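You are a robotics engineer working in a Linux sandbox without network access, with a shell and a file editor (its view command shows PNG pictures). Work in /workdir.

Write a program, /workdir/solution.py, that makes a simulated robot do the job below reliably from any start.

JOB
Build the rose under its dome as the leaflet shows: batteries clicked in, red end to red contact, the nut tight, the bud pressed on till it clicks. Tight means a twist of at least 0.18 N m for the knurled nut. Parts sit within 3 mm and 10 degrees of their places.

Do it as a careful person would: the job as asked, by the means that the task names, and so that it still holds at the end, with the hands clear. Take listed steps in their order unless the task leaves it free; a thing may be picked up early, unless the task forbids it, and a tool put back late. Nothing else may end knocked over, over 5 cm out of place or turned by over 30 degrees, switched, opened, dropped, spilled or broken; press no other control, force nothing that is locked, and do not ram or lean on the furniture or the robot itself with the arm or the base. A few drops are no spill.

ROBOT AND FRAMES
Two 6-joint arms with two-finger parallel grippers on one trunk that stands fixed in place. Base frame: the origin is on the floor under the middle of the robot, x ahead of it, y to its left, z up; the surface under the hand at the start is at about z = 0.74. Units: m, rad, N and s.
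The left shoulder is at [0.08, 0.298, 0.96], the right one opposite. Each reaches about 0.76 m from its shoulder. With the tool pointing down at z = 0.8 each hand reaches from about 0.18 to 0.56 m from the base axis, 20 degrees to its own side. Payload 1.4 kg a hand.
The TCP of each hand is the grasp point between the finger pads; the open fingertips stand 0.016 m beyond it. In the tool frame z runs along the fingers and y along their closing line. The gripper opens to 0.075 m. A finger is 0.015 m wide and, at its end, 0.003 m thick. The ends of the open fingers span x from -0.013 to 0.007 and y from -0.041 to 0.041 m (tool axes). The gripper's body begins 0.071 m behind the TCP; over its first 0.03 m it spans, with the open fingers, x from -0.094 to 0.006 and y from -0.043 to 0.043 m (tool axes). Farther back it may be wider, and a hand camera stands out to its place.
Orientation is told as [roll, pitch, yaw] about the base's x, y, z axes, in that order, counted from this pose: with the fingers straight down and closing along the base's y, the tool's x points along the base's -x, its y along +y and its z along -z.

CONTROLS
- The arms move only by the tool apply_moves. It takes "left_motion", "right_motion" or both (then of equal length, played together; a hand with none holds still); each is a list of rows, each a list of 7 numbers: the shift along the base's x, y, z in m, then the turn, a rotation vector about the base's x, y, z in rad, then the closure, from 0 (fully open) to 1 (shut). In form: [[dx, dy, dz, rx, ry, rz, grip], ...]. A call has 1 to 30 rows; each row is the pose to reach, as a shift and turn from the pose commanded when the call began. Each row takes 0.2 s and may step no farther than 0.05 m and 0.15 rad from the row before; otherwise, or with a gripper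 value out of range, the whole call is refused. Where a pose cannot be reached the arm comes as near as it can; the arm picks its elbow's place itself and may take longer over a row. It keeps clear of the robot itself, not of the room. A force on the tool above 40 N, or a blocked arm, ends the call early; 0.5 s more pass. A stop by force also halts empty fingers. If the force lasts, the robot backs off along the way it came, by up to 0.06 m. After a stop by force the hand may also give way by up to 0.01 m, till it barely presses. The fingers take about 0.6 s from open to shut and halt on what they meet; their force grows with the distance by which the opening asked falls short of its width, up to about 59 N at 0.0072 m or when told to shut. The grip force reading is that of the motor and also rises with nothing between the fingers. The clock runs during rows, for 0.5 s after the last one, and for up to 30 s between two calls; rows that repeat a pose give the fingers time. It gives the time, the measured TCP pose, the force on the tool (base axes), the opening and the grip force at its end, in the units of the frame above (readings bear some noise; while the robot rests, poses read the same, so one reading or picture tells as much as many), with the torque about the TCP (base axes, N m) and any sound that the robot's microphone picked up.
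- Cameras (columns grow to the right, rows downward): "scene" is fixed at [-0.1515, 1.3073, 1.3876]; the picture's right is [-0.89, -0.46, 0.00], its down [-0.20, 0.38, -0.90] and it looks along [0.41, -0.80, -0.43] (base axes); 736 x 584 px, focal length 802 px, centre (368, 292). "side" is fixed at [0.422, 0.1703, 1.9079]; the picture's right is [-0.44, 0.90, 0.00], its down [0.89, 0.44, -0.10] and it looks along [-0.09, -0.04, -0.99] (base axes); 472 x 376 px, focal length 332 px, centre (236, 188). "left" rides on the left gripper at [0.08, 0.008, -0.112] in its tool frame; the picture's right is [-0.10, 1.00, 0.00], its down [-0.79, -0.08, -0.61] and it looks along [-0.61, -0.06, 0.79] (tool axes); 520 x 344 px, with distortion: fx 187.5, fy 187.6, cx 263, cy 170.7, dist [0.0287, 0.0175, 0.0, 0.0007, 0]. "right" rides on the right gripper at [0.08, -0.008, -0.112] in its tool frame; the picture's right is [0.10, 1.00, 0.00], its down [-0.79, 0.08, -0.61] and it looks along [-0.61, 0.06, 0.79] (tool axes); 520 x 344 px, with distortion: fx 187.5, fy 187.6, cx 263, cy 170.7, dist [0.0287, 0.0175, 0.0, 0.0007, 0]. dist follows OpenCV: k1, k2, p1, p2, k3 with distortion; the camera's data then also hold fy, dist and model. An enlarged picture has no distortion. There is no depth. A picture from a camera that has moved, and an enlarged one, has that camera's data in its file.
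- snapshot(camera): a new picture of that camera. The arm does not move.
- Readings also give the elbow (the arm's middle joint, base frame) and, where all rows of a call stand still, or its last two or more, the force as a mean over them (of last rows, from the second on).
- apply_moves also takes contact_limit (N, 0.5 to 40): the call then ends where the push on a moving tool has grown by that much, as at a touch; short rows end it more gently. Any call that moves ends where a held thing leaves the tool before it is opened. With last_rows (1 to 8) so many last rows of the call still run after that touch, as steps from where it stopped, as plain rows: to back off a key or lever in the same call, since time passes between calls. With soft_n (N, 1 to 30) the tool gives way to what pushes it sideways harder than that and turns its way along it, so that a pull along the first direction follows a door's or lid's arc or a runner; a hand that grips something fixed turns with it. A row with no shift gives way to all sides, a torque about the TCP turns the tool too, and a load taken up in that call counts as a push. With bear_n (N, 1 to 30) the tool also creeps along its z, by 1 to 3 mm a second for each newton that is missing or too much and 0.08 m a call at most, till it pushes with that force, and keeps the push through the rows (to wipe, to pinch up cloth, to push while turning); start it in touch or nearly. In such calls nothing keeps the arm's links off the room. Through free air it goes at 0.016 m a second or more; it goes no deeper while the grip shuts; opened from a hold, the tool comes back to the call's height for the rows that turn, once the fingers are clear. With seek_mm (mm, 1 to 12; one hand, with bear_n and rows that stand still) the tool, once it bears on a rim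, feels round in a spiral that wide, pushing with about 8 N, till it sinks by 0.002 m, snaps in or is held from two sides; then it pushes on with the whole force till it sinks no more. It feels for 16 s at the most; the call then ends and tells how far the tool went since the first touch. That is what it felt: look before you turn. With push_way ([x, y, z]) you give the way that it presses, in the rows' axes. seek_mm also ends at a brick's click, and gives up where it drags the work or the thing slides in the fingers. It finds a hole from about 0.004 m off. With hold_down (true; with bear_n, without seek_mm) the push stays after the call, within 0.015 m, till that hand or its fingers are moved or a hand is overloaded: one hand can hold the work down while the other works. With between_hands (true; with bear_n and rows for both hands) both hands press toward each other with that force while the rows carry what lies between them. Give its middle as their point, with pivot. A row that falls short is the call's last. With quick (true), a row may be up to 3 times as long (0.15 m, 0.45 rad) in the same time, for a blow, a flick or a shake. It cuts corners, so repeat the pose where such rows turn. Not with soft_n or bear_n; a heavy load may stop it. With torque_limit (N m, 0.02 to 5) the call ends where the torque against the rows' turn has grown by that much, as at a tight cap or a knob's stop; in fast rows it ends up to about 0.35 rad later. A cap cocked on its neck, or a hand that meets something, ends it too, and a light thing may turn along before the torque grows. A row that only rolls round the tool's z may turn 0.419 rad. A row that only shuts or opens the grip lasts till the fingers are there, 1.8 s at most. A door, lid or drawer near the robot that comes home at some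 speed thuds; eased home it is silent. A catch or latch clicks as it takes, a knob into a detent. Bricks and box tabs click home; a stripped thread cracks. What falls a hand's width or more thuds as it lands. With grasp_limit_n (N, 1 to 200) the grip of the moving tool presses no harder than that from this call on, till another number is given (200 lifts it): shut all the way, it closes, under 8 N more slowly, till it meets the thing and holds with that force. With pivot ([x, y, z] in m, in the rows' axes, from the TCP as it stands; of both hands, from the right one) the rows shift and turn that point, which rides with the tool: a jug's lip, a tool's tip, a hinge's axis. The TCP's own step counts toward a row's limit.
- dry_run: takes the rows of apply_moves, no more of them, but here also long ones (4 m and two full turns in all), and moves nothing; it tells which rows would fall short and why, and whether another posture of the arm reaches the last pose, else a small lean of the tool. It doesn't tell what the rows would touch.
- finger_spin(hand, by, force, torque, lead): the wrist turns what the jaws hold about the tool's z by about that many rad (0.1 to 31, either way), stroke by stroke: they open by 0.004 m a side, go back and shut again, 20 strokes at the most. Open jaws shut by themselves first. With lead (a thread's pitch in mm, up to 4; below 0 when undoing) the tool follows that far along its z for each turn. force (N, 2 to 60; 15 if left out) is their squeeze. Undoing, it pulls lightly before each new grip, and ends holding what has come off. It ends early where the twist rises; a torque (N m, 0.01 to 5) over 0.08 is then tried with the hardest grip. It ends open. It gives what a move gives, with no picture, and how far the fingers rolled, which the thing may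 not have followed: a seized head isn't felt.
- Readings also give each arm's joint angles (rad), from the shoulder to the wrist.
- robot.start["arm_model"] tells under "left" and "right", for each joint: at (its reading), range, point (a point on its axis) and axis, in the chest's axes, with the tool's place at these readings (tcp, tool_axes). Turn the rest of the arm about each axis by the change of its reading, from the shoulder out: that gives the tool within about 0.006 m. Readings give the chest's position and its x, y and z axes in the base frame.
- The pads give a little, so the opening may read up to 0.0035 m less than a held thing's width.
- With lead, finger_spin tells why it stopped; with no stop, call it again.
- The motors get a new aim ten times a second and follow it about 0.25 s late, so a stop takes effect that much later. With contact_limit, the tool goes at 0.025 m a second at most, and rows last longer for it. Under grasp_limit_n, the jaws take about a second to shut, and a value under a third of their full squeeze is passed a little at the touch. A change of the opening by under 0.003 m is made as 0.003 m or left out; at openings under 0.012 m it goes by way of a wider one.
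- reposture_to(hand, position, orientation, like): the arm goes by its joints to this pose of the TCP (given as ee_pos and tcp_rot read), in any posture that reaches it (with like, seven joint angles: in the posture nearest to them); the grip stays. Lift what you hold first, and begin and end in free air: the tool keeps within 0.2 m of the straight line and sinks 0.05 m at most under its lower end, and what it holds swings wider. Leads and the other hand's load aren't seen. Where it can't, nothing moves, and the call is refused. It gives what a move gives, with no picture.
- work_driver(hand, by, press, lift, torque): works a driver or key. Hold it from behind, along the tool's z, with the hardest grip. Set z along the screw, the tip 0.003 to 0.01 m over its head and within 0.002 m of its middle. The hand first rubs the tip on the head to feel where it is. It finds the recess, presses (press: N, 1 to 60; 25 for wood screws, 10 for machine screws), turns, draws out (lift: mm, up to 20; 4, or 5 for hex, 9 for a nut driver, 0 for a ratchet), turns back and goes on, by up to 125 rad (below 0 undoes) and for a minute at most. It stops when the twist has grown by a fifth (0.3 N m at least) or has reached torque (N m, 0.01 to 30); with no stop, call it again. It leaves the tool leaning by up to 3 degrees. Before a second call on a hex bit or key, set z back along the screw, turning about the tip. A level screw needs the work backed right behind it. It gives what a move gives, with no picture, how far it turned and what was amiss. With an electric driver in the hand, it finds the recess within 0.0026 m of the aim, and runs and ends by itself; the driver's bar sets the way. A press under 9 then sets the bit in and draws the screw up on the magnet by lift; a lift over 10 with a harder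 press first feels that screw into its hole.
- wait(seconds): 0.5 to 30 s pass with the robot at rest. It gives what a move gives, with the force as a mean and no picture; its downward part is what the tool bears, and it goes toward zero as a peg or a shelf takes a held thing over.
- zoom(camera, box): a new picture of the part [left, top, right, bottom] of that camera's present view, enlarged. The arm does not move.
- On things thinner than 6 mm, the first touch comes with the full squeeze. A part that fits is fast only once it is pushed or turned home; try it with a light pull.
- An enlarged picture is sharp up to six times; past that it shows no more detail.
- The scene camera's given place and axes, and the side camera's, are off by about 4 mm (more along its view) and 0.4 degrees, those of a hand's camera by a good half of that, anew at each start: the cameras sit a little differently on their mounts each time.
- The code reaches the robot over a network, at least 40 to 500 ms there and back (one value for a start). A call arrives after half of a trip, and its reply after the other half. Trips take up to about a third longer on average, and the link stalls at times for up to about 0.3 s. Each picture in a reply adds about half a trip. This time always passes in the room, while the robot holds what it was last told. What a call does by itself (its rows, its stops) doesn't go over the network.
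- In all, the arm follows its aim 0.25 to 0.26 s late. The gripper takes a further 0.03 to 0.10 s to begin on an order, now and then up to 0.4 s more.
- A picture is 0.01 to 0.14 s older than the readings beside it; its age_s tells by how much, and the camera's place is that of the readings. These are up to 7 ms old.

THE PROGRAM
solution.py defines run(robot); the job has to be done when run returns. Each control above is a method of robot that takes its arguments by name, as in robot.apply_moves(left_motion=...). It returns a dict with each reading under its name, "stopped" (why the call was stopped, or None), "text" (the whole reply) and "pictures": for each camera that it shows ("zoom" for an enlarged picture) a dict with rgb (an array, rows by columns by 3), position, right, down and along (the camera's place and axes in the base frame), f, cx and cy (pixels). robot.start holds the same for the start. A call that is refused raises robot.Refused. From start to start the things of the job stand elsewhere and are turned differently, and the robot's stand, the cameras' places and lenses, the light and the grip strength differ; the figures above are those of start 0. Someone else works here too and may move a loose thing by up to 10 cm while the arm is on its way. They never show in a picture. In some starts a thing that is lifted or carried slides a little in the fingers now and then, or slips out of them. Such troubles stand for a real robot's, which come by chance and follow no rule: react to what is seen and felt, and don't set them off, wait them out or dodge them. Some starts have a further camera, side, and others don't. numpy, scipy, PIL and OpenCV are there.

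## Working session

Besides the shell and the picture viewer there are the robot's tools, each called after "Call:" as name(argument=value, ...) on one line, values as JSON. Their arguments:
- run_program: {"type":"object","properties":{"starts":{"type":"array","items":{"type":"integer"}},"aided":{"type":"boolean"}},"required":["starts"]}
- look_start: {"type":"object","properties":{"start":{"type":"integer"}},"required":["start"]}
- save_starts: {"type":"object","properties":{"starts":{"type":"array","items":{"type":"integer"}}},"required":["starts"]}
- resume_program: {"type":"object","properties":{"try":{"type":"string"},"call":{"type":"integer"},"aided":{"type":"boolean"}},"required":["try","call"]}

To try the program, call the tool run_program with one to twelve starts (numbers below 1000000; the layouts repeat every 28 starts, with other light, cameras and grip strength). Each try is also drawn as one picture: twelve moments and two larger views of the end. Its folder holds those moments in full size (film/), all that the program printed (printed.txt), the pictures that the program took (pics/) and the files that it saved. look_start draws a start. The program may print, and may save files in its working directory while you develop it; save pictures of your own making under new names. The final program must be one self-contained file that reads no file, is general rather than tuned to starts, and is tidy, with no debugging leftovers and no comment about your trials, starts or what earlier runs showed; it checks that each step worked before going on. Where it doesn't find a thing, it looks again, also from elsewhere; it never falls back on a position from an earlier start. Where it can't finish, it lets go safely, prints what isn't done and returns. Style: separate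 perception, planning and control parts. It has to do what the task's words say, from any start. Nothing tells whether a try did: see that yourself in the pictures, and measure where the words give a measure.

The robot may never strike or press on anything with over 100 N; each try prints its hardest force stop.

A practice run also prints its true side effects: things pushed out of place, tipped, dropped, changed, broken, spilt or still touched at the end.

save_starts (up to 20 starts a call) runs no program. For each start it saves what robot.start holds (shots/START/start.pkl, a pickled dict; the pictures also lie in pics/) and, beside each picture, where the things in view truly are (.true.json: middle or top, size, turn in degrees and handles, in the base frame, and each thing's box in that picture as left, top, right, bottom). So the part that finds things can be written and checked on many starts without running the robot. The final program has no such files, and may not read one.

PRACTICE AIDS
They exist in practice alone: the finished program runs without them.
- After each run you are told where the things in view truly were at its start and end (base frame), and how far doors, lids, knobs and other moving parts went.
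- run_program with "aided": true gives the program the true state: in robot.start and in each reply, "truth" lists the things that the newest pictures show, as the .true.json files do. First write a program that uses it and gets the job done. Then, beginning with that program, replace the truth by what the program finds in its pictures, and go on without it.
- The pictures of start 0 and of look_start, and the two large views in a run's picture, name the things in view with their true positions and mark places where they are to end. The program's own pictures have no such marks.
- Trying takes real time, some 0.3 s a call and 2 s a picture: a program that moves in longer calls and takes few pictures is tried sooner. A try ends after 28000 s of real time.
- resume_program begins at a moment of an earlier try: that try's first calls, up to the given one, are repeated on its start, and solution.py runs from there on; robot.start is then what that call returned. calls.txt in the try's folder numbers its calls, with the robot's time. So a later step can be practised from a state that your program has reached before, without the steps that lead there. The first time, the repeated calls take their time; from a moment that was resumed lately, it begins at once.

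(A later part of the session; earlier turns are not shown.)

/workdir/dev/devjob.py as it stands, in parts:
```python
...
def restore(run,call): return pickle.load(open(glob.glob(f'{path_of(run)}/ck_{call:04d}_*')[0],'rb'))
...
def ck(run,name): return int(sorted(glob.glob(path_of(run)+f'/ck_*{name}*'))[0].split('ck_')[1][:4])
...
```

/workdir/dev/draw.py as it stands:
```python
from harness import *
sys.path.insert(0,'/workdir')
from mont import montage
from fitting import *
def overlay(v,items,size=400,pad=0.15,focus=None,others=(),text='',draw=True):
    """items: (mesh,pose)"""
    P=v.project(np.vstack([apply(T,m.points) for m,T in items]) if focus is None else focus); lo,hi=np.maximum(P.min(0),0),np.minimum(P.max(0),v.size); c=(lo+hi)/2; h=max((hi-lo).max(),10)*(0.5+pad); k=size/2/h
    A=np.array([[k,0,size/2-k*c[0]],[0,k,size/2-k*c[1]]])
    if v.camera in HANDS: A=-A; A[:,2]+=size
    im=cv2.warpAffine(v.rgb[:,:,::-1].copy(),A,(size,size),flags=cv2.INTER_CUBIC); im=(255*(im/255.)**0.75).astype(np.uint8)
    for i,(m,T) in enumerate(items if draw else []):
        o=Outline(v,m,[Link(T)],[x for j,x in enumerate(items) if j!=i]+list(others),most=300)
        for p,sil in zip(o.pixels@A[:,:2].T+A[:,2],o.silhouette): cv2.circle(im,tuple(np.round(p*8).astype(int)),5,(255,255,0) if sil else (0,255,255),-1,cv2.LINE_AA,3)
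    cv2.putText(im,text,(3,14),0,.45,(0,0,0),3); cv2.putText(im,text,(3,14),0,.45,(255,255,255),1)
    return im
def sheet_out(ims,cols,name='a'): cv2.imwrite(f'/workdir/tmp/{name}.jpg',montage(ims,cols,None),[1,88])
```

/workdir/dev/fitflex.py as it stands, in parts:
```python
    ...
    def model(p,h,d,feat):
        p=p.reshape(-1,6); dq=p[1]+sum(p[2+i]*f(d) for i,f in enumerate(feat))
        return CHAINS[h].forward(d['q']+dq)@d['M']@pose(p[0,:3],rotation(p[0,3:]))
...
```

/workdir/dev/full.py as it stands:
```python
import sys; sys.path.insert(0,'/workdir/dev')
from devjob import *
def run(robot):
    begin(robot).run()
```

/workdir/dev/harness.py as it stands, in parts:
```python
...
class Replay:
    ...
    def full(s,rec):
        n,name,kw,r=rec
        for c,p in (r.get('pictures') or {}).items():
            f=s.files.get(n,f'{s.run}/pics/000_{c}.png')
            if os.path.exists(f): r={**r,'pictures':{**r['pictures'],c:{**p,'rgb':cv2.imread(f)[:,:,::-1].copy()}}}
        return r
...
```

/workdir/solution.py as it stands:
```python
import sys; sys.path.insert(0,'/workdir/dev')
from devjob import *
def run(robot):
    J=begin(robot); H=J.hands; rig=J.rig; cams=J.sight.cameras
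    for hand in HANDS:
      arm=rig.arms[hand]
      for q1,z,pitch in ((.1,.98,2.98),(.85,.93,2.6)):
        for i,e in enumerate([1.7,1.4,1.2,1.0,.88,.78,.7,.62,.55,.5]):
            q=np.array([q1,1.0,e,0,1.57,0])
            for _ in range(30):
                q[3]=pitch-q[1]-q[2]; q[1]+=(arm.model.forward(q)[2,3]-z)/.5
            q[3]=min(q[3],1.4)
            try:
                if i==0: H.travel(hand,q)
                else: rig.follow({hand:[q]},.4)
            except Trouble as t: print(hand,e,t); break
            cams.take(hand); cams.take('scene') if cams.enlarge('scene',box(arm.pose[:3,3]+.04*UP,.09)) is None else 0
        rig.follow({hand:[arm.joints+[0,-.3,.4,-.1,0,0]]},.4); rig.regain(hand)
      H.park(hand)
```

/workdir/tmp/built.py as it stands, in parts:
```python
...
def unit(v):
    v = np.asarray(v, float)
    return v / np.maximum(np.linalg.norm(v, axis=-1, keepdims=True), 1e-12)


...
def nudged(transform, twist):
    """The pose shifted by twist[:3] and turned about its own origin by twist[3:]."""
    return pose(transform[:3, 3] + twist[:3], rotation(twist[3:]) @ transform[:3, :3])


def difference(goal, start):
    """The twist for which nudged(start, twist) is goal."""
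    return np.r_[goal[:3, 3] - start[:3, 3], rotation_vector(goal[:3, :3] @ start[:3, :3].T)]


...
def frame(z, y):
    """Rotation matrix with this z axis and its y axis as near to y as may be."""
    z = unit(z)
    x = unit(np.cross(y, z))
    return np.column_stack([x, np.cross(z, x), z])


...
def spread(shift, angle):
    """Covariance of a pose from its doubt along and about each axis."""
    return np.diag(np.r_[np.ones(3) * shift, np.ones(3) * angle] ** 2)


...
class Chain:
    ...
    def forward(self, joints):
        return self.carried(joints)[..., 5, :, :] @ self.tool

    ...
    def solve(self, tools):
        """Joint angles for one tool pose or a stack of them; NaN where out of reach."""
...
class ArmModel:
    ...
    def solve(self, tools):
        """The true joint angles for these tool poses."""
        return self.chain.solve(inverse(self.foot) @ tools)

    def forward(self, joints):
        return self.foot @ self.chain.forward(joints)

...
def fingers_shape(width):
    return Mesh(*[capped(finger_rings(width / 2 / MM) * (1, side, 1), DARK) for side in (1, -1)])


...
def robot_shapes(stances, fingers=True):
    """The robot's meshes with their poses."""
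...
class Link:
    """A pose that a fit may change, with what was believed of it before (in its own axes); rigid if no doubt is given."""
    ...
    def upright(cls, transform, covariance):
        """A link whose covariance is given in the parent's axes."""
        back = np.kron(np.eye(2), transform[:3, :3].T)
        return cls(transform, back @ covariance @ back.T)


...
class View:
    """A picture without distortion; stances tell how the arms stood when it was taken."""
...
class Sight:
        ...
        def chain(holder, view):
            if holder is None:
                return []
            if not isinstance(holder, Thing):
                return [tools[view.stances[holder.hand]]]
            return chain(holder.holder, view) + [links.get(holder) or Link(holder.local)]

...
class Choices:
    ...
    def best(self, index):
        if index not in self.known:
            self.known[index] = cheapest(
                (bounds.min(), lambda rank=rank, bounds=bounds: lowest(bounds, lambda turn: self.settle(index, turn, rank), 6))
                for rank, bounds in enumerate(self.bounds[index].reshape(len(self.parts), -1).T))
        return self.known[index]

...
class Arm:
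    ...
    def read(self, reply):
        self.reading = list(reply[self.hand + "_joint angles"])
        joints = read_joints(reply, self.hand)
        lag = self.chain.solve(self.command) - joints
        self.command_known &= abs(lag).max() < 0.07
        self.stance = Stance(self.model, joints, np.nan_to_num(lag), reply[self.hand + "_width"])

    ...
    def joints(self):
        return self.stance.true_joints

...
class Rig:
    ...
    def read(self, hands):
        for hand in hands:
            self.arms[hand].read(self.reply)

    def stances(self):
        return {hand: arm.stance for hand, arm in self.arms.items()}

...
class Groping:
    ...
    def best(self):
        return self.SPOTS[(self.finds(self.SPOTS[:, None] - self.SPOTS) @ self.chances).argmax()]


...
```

```bash
cd /workdir/dev; export OMP_NUM_THREADS=1; cp full.py ../solution.py; cat > t2.py <<'E'
from devjob import *
run=sys.argv[1]
J=restore(run,ck(run,'start')); R=Replay(run,ck(run,'start')); cal=J.sight.cameras.calibration; out=[]
near=[t for t in J.bench.things if t.kind not in (LEAFLET,DOME)]
for h,a in J.rig.arms.items(): print(h,(a.model.values.reshape(6,6)*1e3).round(0).tolist())
L=R.log
for i in range(R.i+1,len(L)):
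    n,name,kw,r=L[i]
    if name=='apply_moves':
        for h,arm in J.rig.arms.items():
            if h+'_motion' in kw: arm.command=nudged(arm.command,np.array(kw[h+'_motion'][-1][:6])); arm.read(r)
    elif kw.get('camera') in HANDS:
        h=kw['camera']; arm=J.rig.arms[h]
        v=View(h,R.full(L[i])['pictures'][h],J.rig.stances()); v.palette=J.sight.cameras.palettes[h]
        s=View('scene',list(R.full(L[i+1])['pictures'].values())[0],J.rig.stances()); s.palette=J.sight.cameras.palettes['scene']; cal.pin([s])
        st=arm.stance; m=st.model; best=None
        for k in (0,-.006,.006,-.012):
            d=np.r_[k*unit((st.tool[:3,3]-m.chain.foot)*(1,1,0)),0,0,0]
            tool=Link.upright(nudged(st.tool,d),spread(10*MM,.03)); v.links=[tool,Link(m.camera_in_tool)]; ls=[Link(t.pose) for t in near]
            F=Fit([(v,t.kind.mesh,[l]) for t,l in zip(near,ls)]+[(s,fingers_shape(st.width),[tool])],lambda v:robot_shapes(v.stances,False)).solve([8*MM,5*MM,3*MM,1.5*MM]); a=np.mean(np.concatenate([o.matched for o in F.outlines]))
            if best is None or a>best[0]: best=a,tool.pose
        d=difference(best[1],st.tool); Hd=frame(UP,np.cross(UP,st.tool[:3,3]-m.chain.foot))
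        print(n,h[0],'%.2f'%best[0],(d[:3]@Hd*1e3).round(1),(d[3:]@Hd*1e3).round(0),'e %.2f'%st.joints[2],'vs read',(difference(best[1],m.chain.forward(st.joints))[:3]@Hd*1e3).round(1),flush=True); out.append((h,st,best[1]))
pickle.dump(out,open(f'../tmp/exp_{run}.pkl','wb'))
E
(timeout 560 python3 t2.py 038_start45 > ../tmp/o1 2>&1 &  timeout 560 python3 t2.py 038_start46 > ../tmp/o2 2>&1; wait); cut -c1-260 ../tmp/o1 ../tmp/o2 | sed 's/  */ /g'
```

```text
left [[-2.0, -3.0, 1.0, -4.0, -3.0, 2.0], [-8.0, 9.0, -10.0, 62.0, -18.0, 2.0], [0.0, 1.0, 2.0, 4.0, 7.0, -0.0], [0.0, 0.0, -0.0, 1.0, 2.0, -0.0], [-307.0, -80.0, -68.0, -46.0, -61.0, -69.0], [16.0, 7.0, -2.0, -3.0, -16.0, 0.0]]
right [[-1.0, -2.0, 1.0, -5.0, 2.0, 2.0], [5.0, 25.0, -20.0, -90.0, 10.0, 2.0], [0.0, 0.0, 2.0, 6.0, 8.0, -0.0], [0.0, -0.0, -0.0, -1.0, -4.0, -0.0], [-585.0, -45.0, -54.0, 20.0, 368.0, -486.0], [-21.0, 3.0, 5.0, -6.0, -21.0, 0.0]]
102 l 0.58 [-0.8 0.8 -0.1] [-0. -5. 2.] e 1.70 vs read [-0.9 9.2 -1.1]
105 l 0.58 [-0.6 0.6 0.4] [ 1. -6. 1.] e 1.40 vs read [-0.8 9.3 -1.2]
108 l 0.59 [-0.3 -0.1 0.8] [ 2. -8. -2.] e 1.20 vs read [-0.5 8.4 -1. ]
111 l 0.56 [-0.5 0.5 0.6] [ 2. -6. 0.] e 0.99 vs read [-0.6 9.5 -1.5]
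114 l 0.55 [-0.8 -0.3 0.6] [ 3. -4. 1.] e 0.87 vs read [-0.9 8.9 -1.6]
117 l 0.54 [-1.7 -0.1 1.2] [ 6. -3. 6.] e 0.78 vs read [-2. 9.4 -1.9]
120 l 0.55 [-2. -0.6 -0.1] [ 4. -4. -1.] e 0.68 vs read [-2. 8.8 -3.6]
123 l 0.56 [-3. 2. 0.] [ 4. -5. -0.] e 0.58 vs read [-3. 11.9 -4.4]
126 l 0.54 [-3.1 3.2 -2.3] [-4. -2. -2.] e 0.53 vs read [-3.1 12.8 -7.3]
129 l 0.56 [-4.9 2.9 -3. ] [ 2. -3. -1.] e 0.49 vs read [-5. 12.9 -8.3]
133 l 0.56 [ 1.9 -1.4 -0.2] [ 5. -1. 4.] e 1.69 vs read [-7.2 17. -9.9]
136 l 0.54 [ 2.6 -1.8 0.1] [7. 0. 5.] e 1.40 vs read [-6.6 17.3 -9.9]
139 l 0.55 [1.6 0.9 1.2] [1. 0. 0.] e 1.20 vs read [-7.7 19.7 -9.2]
142 l 0.58 [1.3 1. 1.6] [ 2. -1. 2.] e 1.01 vs read [-8.1 20.1 -9.2]
145 l 0.59 [1.1 1.6 0.9] [-2. -1. 3.] e 0.88 vs read [ -8.2 20.8 -10.1]
148 l 0.60 [1.2 1. 1.2] [ 1. -1. 2.] e 0.77 vs read [ -8.1 20. -10. ]
151 l 0.60 [1.1 1.1 0.8] [ 0. -2. 2.] e 0.70 vs read [ -8.3 20. -10.4]
154 l 0.61 [ 0.5 -0.7 0.4] [ 1. -2. -1.] e 0.61 vs read [ -8.7 18.5 -10.8]
157 l 0.61 [-0.3 1.1 0.7] [ 1. -2. 2.] e 0.55 vs read [ -9.6 20.4 -10.7]
160 l 0.60 [-1. 0.9 0.5] [ 1. -3. 1.] e 0.50 vs read [-10.3 20.2 -11. ]
165 r 0.61 [-1.4 1. -0.5] [10. 2. -5.] e 1.71 vs read [2.1 5.4 4.9]
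168 r 0.60 [-1. 0.7 -0.4] [13. 3. -7.] e 1.41 vs read [2.1 5.6 4.5]
171 r 0.59 [-0.9 -0.3 -0.3] [10. 3. -5.] e 1.21 vs read [2.2 6.2 4.3]
174 r 0.58 [-0.5 0.6 -0.5] [11. 5. 1.] e 1.01 vs read [2.4 7.1 3.9]
177 r 0.57 [-0.5 0.5 -1. ] [10. 4. 2.] e 0.89 vs read [2.4 7. 3.4]
180 r 0.57 [-1.4 0.6 -1.5] [10. 5. 0.] e 0.78 vs read [1.4 6.9 3.1]
183 r 0.57 [-2.4 0. -2. ] [10. 5. 1.] e 0.69 vs read [0.5 6.3 3.4]
186 r 0.55 [-4.1 -0.3 -3.1] [11. 6. -2.] e 0.59 vs read [-1.3 5.9 3.2]
189 r 0.56 [-6. -0.4 -4.6] [12. 7. -2.] e 0.52 vs read [-3.3 6.3 2.3]
192 r 0.54 [-6.2 -0.4 -4.3] [8. 5. 4.] e 0.54 vs read [-4.5 6.7 3.7]
196 r 0.58 [-0.7 1.9 -0.2] [ 9. 6. -1.] e 1.70 vs read [10. 18.1 7.7]
199 r 0.58 [-0.7 0. 0.3] [ 4. 4. -3.] e 1.40 vs read [ 9.7 18.1 7.1]
202 r 0.58 [-0.2 0.1 0.1] [ 3. 4. -1.] e 1.20 vs read [ 9.9 19.3 6.6]
205 r 0.58 [-0.9 -0.3 -0.6] [ 3. -1. 3.] e 1.00 vs read [ 9. 18.8 5.4]
208 r 0.59 [-0.9 -0.4 -1.1] [ 2. -2. 4.] e 0.89 vs read [ 8.7 18.5 4.6]
211 r 0.57 [-1.1 -1.1 -1.7] [ 2. -2. 3.] e 0.79 vs read [ 8.6 17.7 4. ]
214 r 0.55 [-1.5 -0.6 -2.1] [3. 0. 3.] e 0.71 vs read [ 8.1 19. 3.5]
217 r 0.56 [-2.8 -0.3 -2.9] [ 6. -0. 2.] e 0.59 vs read [ 7.2 19. 2.8]
220 r 0.56 [-3. 0.4 -3.3] [7. 1. 1.] e 0.52 vs read [ 6.9 18.9 2.5]
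223 r 0.56 [-4.2 -0.6 -3.9] [7. 3. 1.] e 0.47 vs read [ 5.7 17.7 1.8]
left [[1.0, 1.0, -2.0, -1.0, -5.0, 3.0], [9.0, 18.0, -6.0, 28.0, 41.0, 68.0], [0.0, 1.0, 1.0, 4.0, 8.0, -0.0], [0.0, 0.0, -0.0, 2.0, 1.0, -0.0], [-423.0, -121.0, -58.0, -61.0, -91.0, -86.0], [4.0, 0.0, -1.0, -1.0, -25.0, -0.0]]
right [[-3.0, 2.0, -4.0, -1.0, 0.0, -0.0], [-4.0, 16.0, -3.0, 37.0, -8.0, 39.0], [0.0, 1.0, 1.0, 5.0, 9.0, 0.0], [0.0, 0.0, -0.0, 2.0, 1.0, 0.0], [-448.0, -96.0, -55.0, -38.0, -95.0, -160.0], [6.0, -1.0, 2.0, 2.0, -19.0, -0.0]]
102 l 0.60 [-1.2 0.4 0.1] [ 4. -4. 2.] e 1.70 vs read [-5.4 2.1 -0.3]
105 l 0.59 [-0.9 -1.1 1. ] [ 1. -7. -1.] e 1.39 vs read [-5. -0.4 -0.2]
108 l 0.59 [-0.8 -0.4 0.4] [ 1. -7. -1.] e 1.19 vs read [-5. 0.4 -1. ]
111 l 0.59 [-0.8 -0.7 1.6] [ 1. -6. -2.] e 0.99 vs read [-4.8 -0.4 -0.1]
114 l 0.58 [-1.1 -0.7 1.8] [ 2. -7. 1.] e 0.86 vs read [-5. -0.1 -0.3]
117 l 0.58 [-0.8 -0.7 2. ] [ 2. -4. 1.] e 0.78 vs read [-4.9 -0.2 -0.4]
120 l 0.57 [-1.2 -0.2 1.8] [ 2. -4. 3.] e 0.69 vs read [-5.2 0.4 -1.3]
123 l 0.56 [-1.4 -0.5 1.7] [ 1. -3. 3.] e 0.61 vs read [-5.5 -0.5 -1.5]
126 l 0.61 [-1.5 -0.1 1.4] [ 2. -9. -0.] e 0.52 vs read [-5.5 -0.5 -2.6]
129 l 0.62 [-1.8 -0.8 1.6] [ 1. -11. -1.] e 0.48 vs read [-5.8 -1.6 -2.8]
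133 l 0.62 [-0.5 0.3 1.1] [-0. -2. -0.] e 1.69 vs read [-6.2 4.2 -7.9]
136 l 0.64 [ 0.3 -0.4 1.6] [ 1. -1. -1.] e 1.40 vs read [-5.4 2.6 -7.5]
139 l 0.64 [ 0.9 -1.8 2.4] [2. 0. 0.] e 1.19 vs read [-4.8 0.5 -7.5]
142 l 0.61 [ 1. -1.6 2.5] [ 1. -0. 1.] e 1.01 vs read [-4.7 0.6 -7.9]
145 l 0.63 [ 1. -1.7 2.2] [ 4. -1. -0.] e 0.87 vs read [-4.6 0.5 -8.5]
148 l 0.62 [ 1. -1.4 2.2] [ 2. -2. -1.] e 0.76 vs read [-4.6 1.5 -9. ]
151 l 0.63 [ 0.7 -0.2 2.3] [ 1. -2. -0.] e 0.69 vs read [-5. 2.6 -8.9]
154 l 0.63 [ 0.8 -0.7 1.7] [ 2. -1. -0.] e 0.61 vs read [-4.9 1.5 -9.4]
157 l 0.63 [ 0.4 -1.6 2.6] [ 3. -3. -2.] e 0.52 vs read [-5.2 0.7 -9. ]
160 l 0.63 [-0.2 0.2 1.9] [ 2. -2. 0.] e 0.47 vs read [-5.8 2.9 -9.9]
165 r 0.61 [-0.3 -0.2 0.2] [ 1. -0. -1.] e 1.70 vs read [-4.9 -1.1 0.8]
168 r 0.63 [ 0.7 -0.2 0.4] [ 1. -3. 1.] e 1.40 vs read [-4. -1.4 0.2]
171 r 0.65 [ 0.4 -1. 1. ] [ 2. -1. 1.] e 1.20 vs read [-4.1 -1.9 0.3]
174 r 0.63 [ 0.3 -0.9 0.7] [ 2. -2. 1.] e 0.98 vs read [-4. -1.8 -0.3]
177 r 0.63 [0.2 0.6 1.1] [ 0. -3. 4.] e 0.86 vs read [-4.1 -0.1 -0.3]
180 r 0.61 [-0.2 -1.4 1.1] [ 2. -3. 1.] e 0.76 vs read [-4.5 -2.4 -0.7]
183 r 0.62 [-0.3 -0.6 0.3] [ 3. -3. 4.] e 0.70 vs read [-4.8 -1.1 -2.1]
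186 r 0.60 [-1.2 -1.3 -0. ] [ 4. -3. 2.] e 0.58 vs read [-5.5 -1.6 -3.1]
189 r 0.62 [-2. -0.3 -0.2] [ 2. -4. 5.] e 0.53 vs read [-6.4 -0.3 -4.6]
192 r 0.63 [-3.3 -0.7 -1. ] [ 3. -5. 3.] e 0.47 vs read [-7.4 -1.5 -5.3]
196 r 0.65 [-0.4 -1.8 0.2] [ 1. -4. 1.] e 1.69 vs read [-8.2 -6.9 -7.6]
199 r 0.69 [ 0.6 -1.1 0.4] [-2. -1. 1.] e 1.40 vs read [-7.2 -5.4 -7.8]
202 r 0.67 [ 1.8 -0.7 0.7] [-4. -2. 2.] e 1.19 vs read [-5.9 -6. -8.3]
205 r 0.67 [1.6 0.1 1.2] [-5. -1. 2.] e 0.98 vs read [-6. -6.5 -8.5]
208 r 0.67 [ 1.8 -0.5 1.1] [-3. -2. 1.] e 0.88 vs read [-5.9 -6.9 -8.8]
211 r 0.67 [ 1.4 -0.5 1.2] [-3. -1. 1.] e 0.77 vs read [-6.1 -6.9 -9. ]
214 r 0.66 [ 1.3 -1.1 0.9] [-3. -1. 1.] e 0.70 vs read [-6.2 -7.2 -9.3]
217 r 0.66 [ 1.1 -0.9 1.2] [-3. -1. 1.] e 0.62 vs read [-6.4 -7.1 -9.1]
220 r 0.65 [ 0.6 -0.9 1.1] [-2. -1. 1.] e 0.55 vs read [-6.9 -7.1 -9.3]
223 r 0.65 [ 0.2 -1.1 1. ] [-3. -0. 0.] e 0.49 vs read [-7.2 -7.1 -9.6]
```

```bash
cd /workdir; wc -l src/*.py; cat src/armmodel.py; cat src/kinematics.py
```

```text
    89 src/armmodel.py
   235 src/bench.py
   220 src/calibration.py
    74 src/cameras.py
   152 src/collision.py
    55 src/colours.py
   244 src/control.py
   229 src/fitter.py
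   179 src/fitting.py
   106 src/geometry.py
   204 src/grasps.py
   267 src/job.py
   100 src/kinematics.py
    56 src/leaflet.py
   104 src/meshes.py
   437 src/planner.py
    51 src/robotshape.py
   131 src/scout.py
   142 src/screwing.py
   165 src/shapes.py
   186 src/sight.py
   250 src/skills.py
   252 src/spotting.py
    69 src/survey.py
   126 src/views.py
  4123 total
import numpy as np
from geometry import *
from kinematics import *

# ----------------------------------------------------------------------------
# Where an arm truly is, given what its motors read.
# ----------------------------------------------------------------------------
JOINT_STIFFNESS = np.array([80.0, 80.0, 80.0, 10.0, 10.0, 10.0])
LINK_MASSES = np.array([1.47, 0.98, 0.47, 0.40, 0.70])
JOINT_SCATTER = np.array([1.1, 0.6, 0.6, 0.6, 0.8, 0.8]) * 1e-3


def camera_mount(side):
    axes = np.array([[-0.0973 * side, 0.9953, 0.0], [-0.7873, -0.077 * side, -0.6117]])
    return pose([0.0796, 0.0079 * side, -0.1115], frame(np.cross(*axes), axes[1]))


class ArmModel:
    """An arm with its errors: camera seat, joint zeros, flex, play and the seat of its foot."""

    SEAT, ZERO, FLEX, PLAY, LAG, FOOT = (slice(6 * i, 6 * i + 6) for i in range(6))
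    USUAL = np.r_[np.zeros(12), [0, 0.8, 1.0, 5.0, 8.0, 0], [0, 0, 0, 1.5, 1.5, 0],
                  [-300, -60, -50, -50, -100, -130], np.zeros(6)] * 1e-3
    DOUBT = np.r_[[2.5, 2.5, 4, 4, 4, 4], [20, 20, 20, 35, 30, 30], [0.01, 0.4, 0.6, 2, 4, 0.01],
                  [0.01, 0.01, 0.01, 1.5, 1.5, 0.01], [100, 40, 30, 30, 60, 60], [15, 15, 15, 15, 15, 0.01]] * 1e-3

    def __init__(self, hand):
        self.hand = hand
        self.chain = CHAINS[hand]
        self.mount = camera_mount(self.chain.side)
        self.values, self.expected, self.doubt = self.USUAL.copy(), self.USUAL.copy(), np.diag(self.DOUBT ** 2)

    @property
    def foot(self):
        shift = self.values[self.FOOT]
        return pose(self.chain.foot + shift[:3], rotation(shift[3:])) @ pose(-self.chain.foot)

    @property
    def camera_in_tool(self):
        seat = self.values[self.SEAT]
        return self.mount @ pose(seat[:3], rotation(seat[3:]))

    def weight_torques(self, joints):
        points, axes, tool = self.chain.links(joints)
        centres = np.vstack([(points[1:5] + points[2:6]) / 2, apply(tool, [-0.044, 0, -0.09])])
        arms = centres[None] - points[:, None]
        carried = np.arange(6)[:, None] <= np.arange(1, 6)[None]
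        moments = np.cross(arms, -9.81 * UP) * (LINK_MASSES * carried)[..., None]
        return (moments.sum(1) * axes).sum(1)

    def terms(self, joints, lag):
        """Matrix that turns the zero, flex, play and lag values into joint errors."""
        torque = self.weight_torques(joints)
        lag = np.clip(lag, [-0.007, -0.06, -0.06, -0.06, -0.02, -0.02], [0.007, 0.06, 0.06, 0.06, 0.02, 0.02])
        return np.hstack([np.eye(6), np.diag(torque), np.diag(np.tanh(torque / 0.03)), np.diag(lag)])

    def joint_errors(self, joints, lag):
        return self.terms(joints, lag) @ self.values[self.ZERO.start:self.LAG.stop]

    def tool(self, joints, lag):
        """True tool pose at these readings; lag is the command less the reading."""
        return self.foot @ self.chain.forward(joints + self.joint_errors(joints, lag))

    def solve(self, tools):
        """The true joint angles for these tool poses."""
        return self.chain.solve(inverse(self.foot) @ tools)

    def forward(self, joints):
        return self.foot @ self.chain.forward(joints)

    def slack(self, joints):
        """How far both the true angles and their readings stand from the joints' ends."""
        return np.minimum(self.chain.slack(joints), self.chain.slack(joints - self.values[self.ZERO]))

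    def give(self, joints, push):
        """How far the command has to lie beyond the tool for it to push so."""
        slopes = self.chain.jacobian(joints)[:3]
        return np.linalg.norm(slopes @ (slopes.T @ push / JOINT_STIFFNESS))

    def camera(self, joints, lag):
        """True camera pose, and how it changes with the model's values and with the joints."""
        terms = self.terms(joints, lag)
        true = joints + terms @ self.values[self.ZERO.start:self.LAG.stop]
        placed = self.chain.forward(true) @ self.camera_in_tool
        by_joints = self.chain.jacobian(true, placed[:3, 3])
        by_foot = np.eye(6)
        by_foot[:3, 3:] = -skew(placed[:3, 3] - self.chain.foot)
        by_seat = np.kron(np.eye(2), placed[:3, :3])
        return self.foot @ placed, np.hstack([by_seat, by_joints @ terms, by_foot]), by_joints
import numpy as np
from scipy.spatial.transform import Rotation
from geometry import *

# ----------------------------------------------------------------------------
# Kinematics of the two arms.
# ----------------------------------------------------------------------------
HANDS = ("left", "right")
TOOL_DOWN = np.diag([-1.0, 1.0, -1.0])
SHOULDER_HEIGHT = 0.96
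UPPER_ARM, FOREARM = 0.264, np.hypot(0.245, 0.06)
FOREARM_BEND = np.arctan2(0.06, 0.245)
WRIST_LINK = 0.074
WRIST_IN_TOOL = np.array([-0.044, 0.0, -0.1663])
JOINT_LOW = np.array([-2.583, -1.536, 0.035, -1.536, 0.035, -2.059])
JOINT_HIGH = np.array([3.019, 2.059, 3.054, 1.536, 3.107, 2.059])
JOINT_HOME = np.array([0, 0, 0.5, 0.5, 0.5, 0]) * np.pi


class Chain:
    """Forward and closed-form inverse kinematics of one arm."""

    def __init__(self, hand):
        self.side = side = 1.0 if hand == "left" else -1.0
        self.foot = np.array([0.06, 0.3 * side, SHOULDER_HEIGHT])
        self.points = self.foot + np.array([[0, 0, 0], [0.02, 0, 0], [0.02, 0, 0.264], [0.265, 0, 0.324],
                                            [0.265, 0, 0.25], [0.265, 0, 0.2147]])
        self.axes = np.array([[0, 0, -side], [0, 1, 0], [0, 1, 0], [0, 1, 0], [side, 0, 0], [0, 0, side]], float)
        self.tool = pose(self.foot + [0.221, 0, 0.0837], TOOL_DOWN)
        self.twists = np.zeros((6, 4, 4))
        self.twists[:, :3, :3] = [skew(axis) for axis in self.axes]
        self.twists[:, :3, 3] = np.cross(self.points, self.axes)

    def carried(self, joints):
        """How each link has moved from the home posture, for one posture or a stack of them."""
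        angles = (np.asarray(joints) - JOINT_HOME)[..., None, None]
        moves = np.eye(4) + np.sin(angles) * self.twists + (1 - np.cos(angles)) * (self.twists @ self.twists)
        for i in range(1, 6):
            moves[..., i, :, :] = moves[..., i - 1, :, :] @ moves[..., i, :, :]
        return moves

    def links(self, joints):
        """Joint points, joint axes and the tool pose."""
        moves = self.carried(joints)
        points = (moves[:, :3, :3] @ self.points[..., None])[..., 0] + moves[:, :3, 3]
        return points, (moves[:, :3, :3] @ self.axes[..., None])[..., 0], moves[5] @ self.tool

    def forward(self, joints):
        return self.carried(joints)[..., 5, :, :] @ self.tool

    def jacobian(self, joints, point=None):
        points, axes, tool = self.links(joints)
        point = tool[:3, 3] if point is None else point
        return np.vstack([np.cross(axes, point - points).T, axes.T])

    def solve(self, tools):
        """Joint angles for one tool pose or a stack of them; NaN where out of reach."""
        tools = np.asarray(tools)
        x, z = tools[..., :3, 0], tools[..., :3, 2]
        wrist = tools[..., :3, 3] + tools[..., :3, :3] @ WRIST_IN_TOOL - self.foot
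        heading = np.arctan2(wrist[..., 1], wrist[..., 0])
        zero = np.zeros_like(heading)
        ahead = np.stack([np.cos(heading), np.sin(heading), zero], -1)
        across = np.stack([-np.sin(heading), np.cos(heading), zero], -1)
        pitch = np.arctan2(-z[..., 2], (z * ahead).sum(-1))
        pitch = wrap(pitch - np.pi / 2) + np.pi / 2
        swing = np.arcsin(np.clip((z * across).sum(-1), -1, 1))
        top = np.sin(pitch)[..., None] * ahead + np.cos(pitch)[..., None] * UP
        roll = np.arctan2((np.cross(top, -x) * -z).sum(-1), (top * -x).sum(-1))
        out = np.hypot(wrist[..., 0], wrist[..., 1]) - 0.02 - WRIST_LINK * np.cos(pitch)
        high = wrist[..., 2] + WRIST_LINK * np.sin(pitch)
        with np.errstate(invalid="ignore"):
            elbow = np.arccos((out ** 2 + high ** 2 - UPPER_ARM ** 2 - FOREARM ** 2) / (2 * UPPER_ARM * FOREARM))
        lean = np.arctan2(out, high) - np.arctan2(FOREARM * np.sin(elbow), UPPER_ARM + FOREARM * np.cos(elbow))
        elbow = elbow + FOREARM_BEND
        return np.stack([-self.side * heading, lean, elbow, pitch + np.pi / 2 - lean - elbow,
                         np.pi / 2 + self.side * swing, self.side * roll], -1)

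    @staticmethod
    def slack(joints):
        """How far the joints stand from their nearest end; negative beyond it."""
        room = np.minimum(joints - JOINT_LOW, JOINT_HIGH - joints)
        room[..., 2] = np.minimum(room[..., 2], joints[..., 2] - FOREARM_BEND - 0.2)
        return np.nan_to_num(room.min(-1), nan=-1.0)


CHAINS = {hand: Chain(hand) for hand in HANDS}


def read_tool(reply, hand):
    matrix = Rotation.from_euler("xyz", reply[hand + "_tcp_rot"]).as_matrix() @ TOOL_DOWN
    return pose(reply[hand + "_ee_pos"], matrix)


def read_joints(reply, hand):
    """The joint readings, steadied by the tool's reading."""
    joints = np.delete(np.array(reply[hand + "_joint angles"], float), 2)
    slopes = CHAINS[hand].jacobian(joints)
    miss = difference(read_tool(reply, hand), CHAINS[hand].forward(joints))
    return joints + slopes.T @ np.linalg.solve(slopes @ slopes.T + spread(0.45, 1.45), miss)
```

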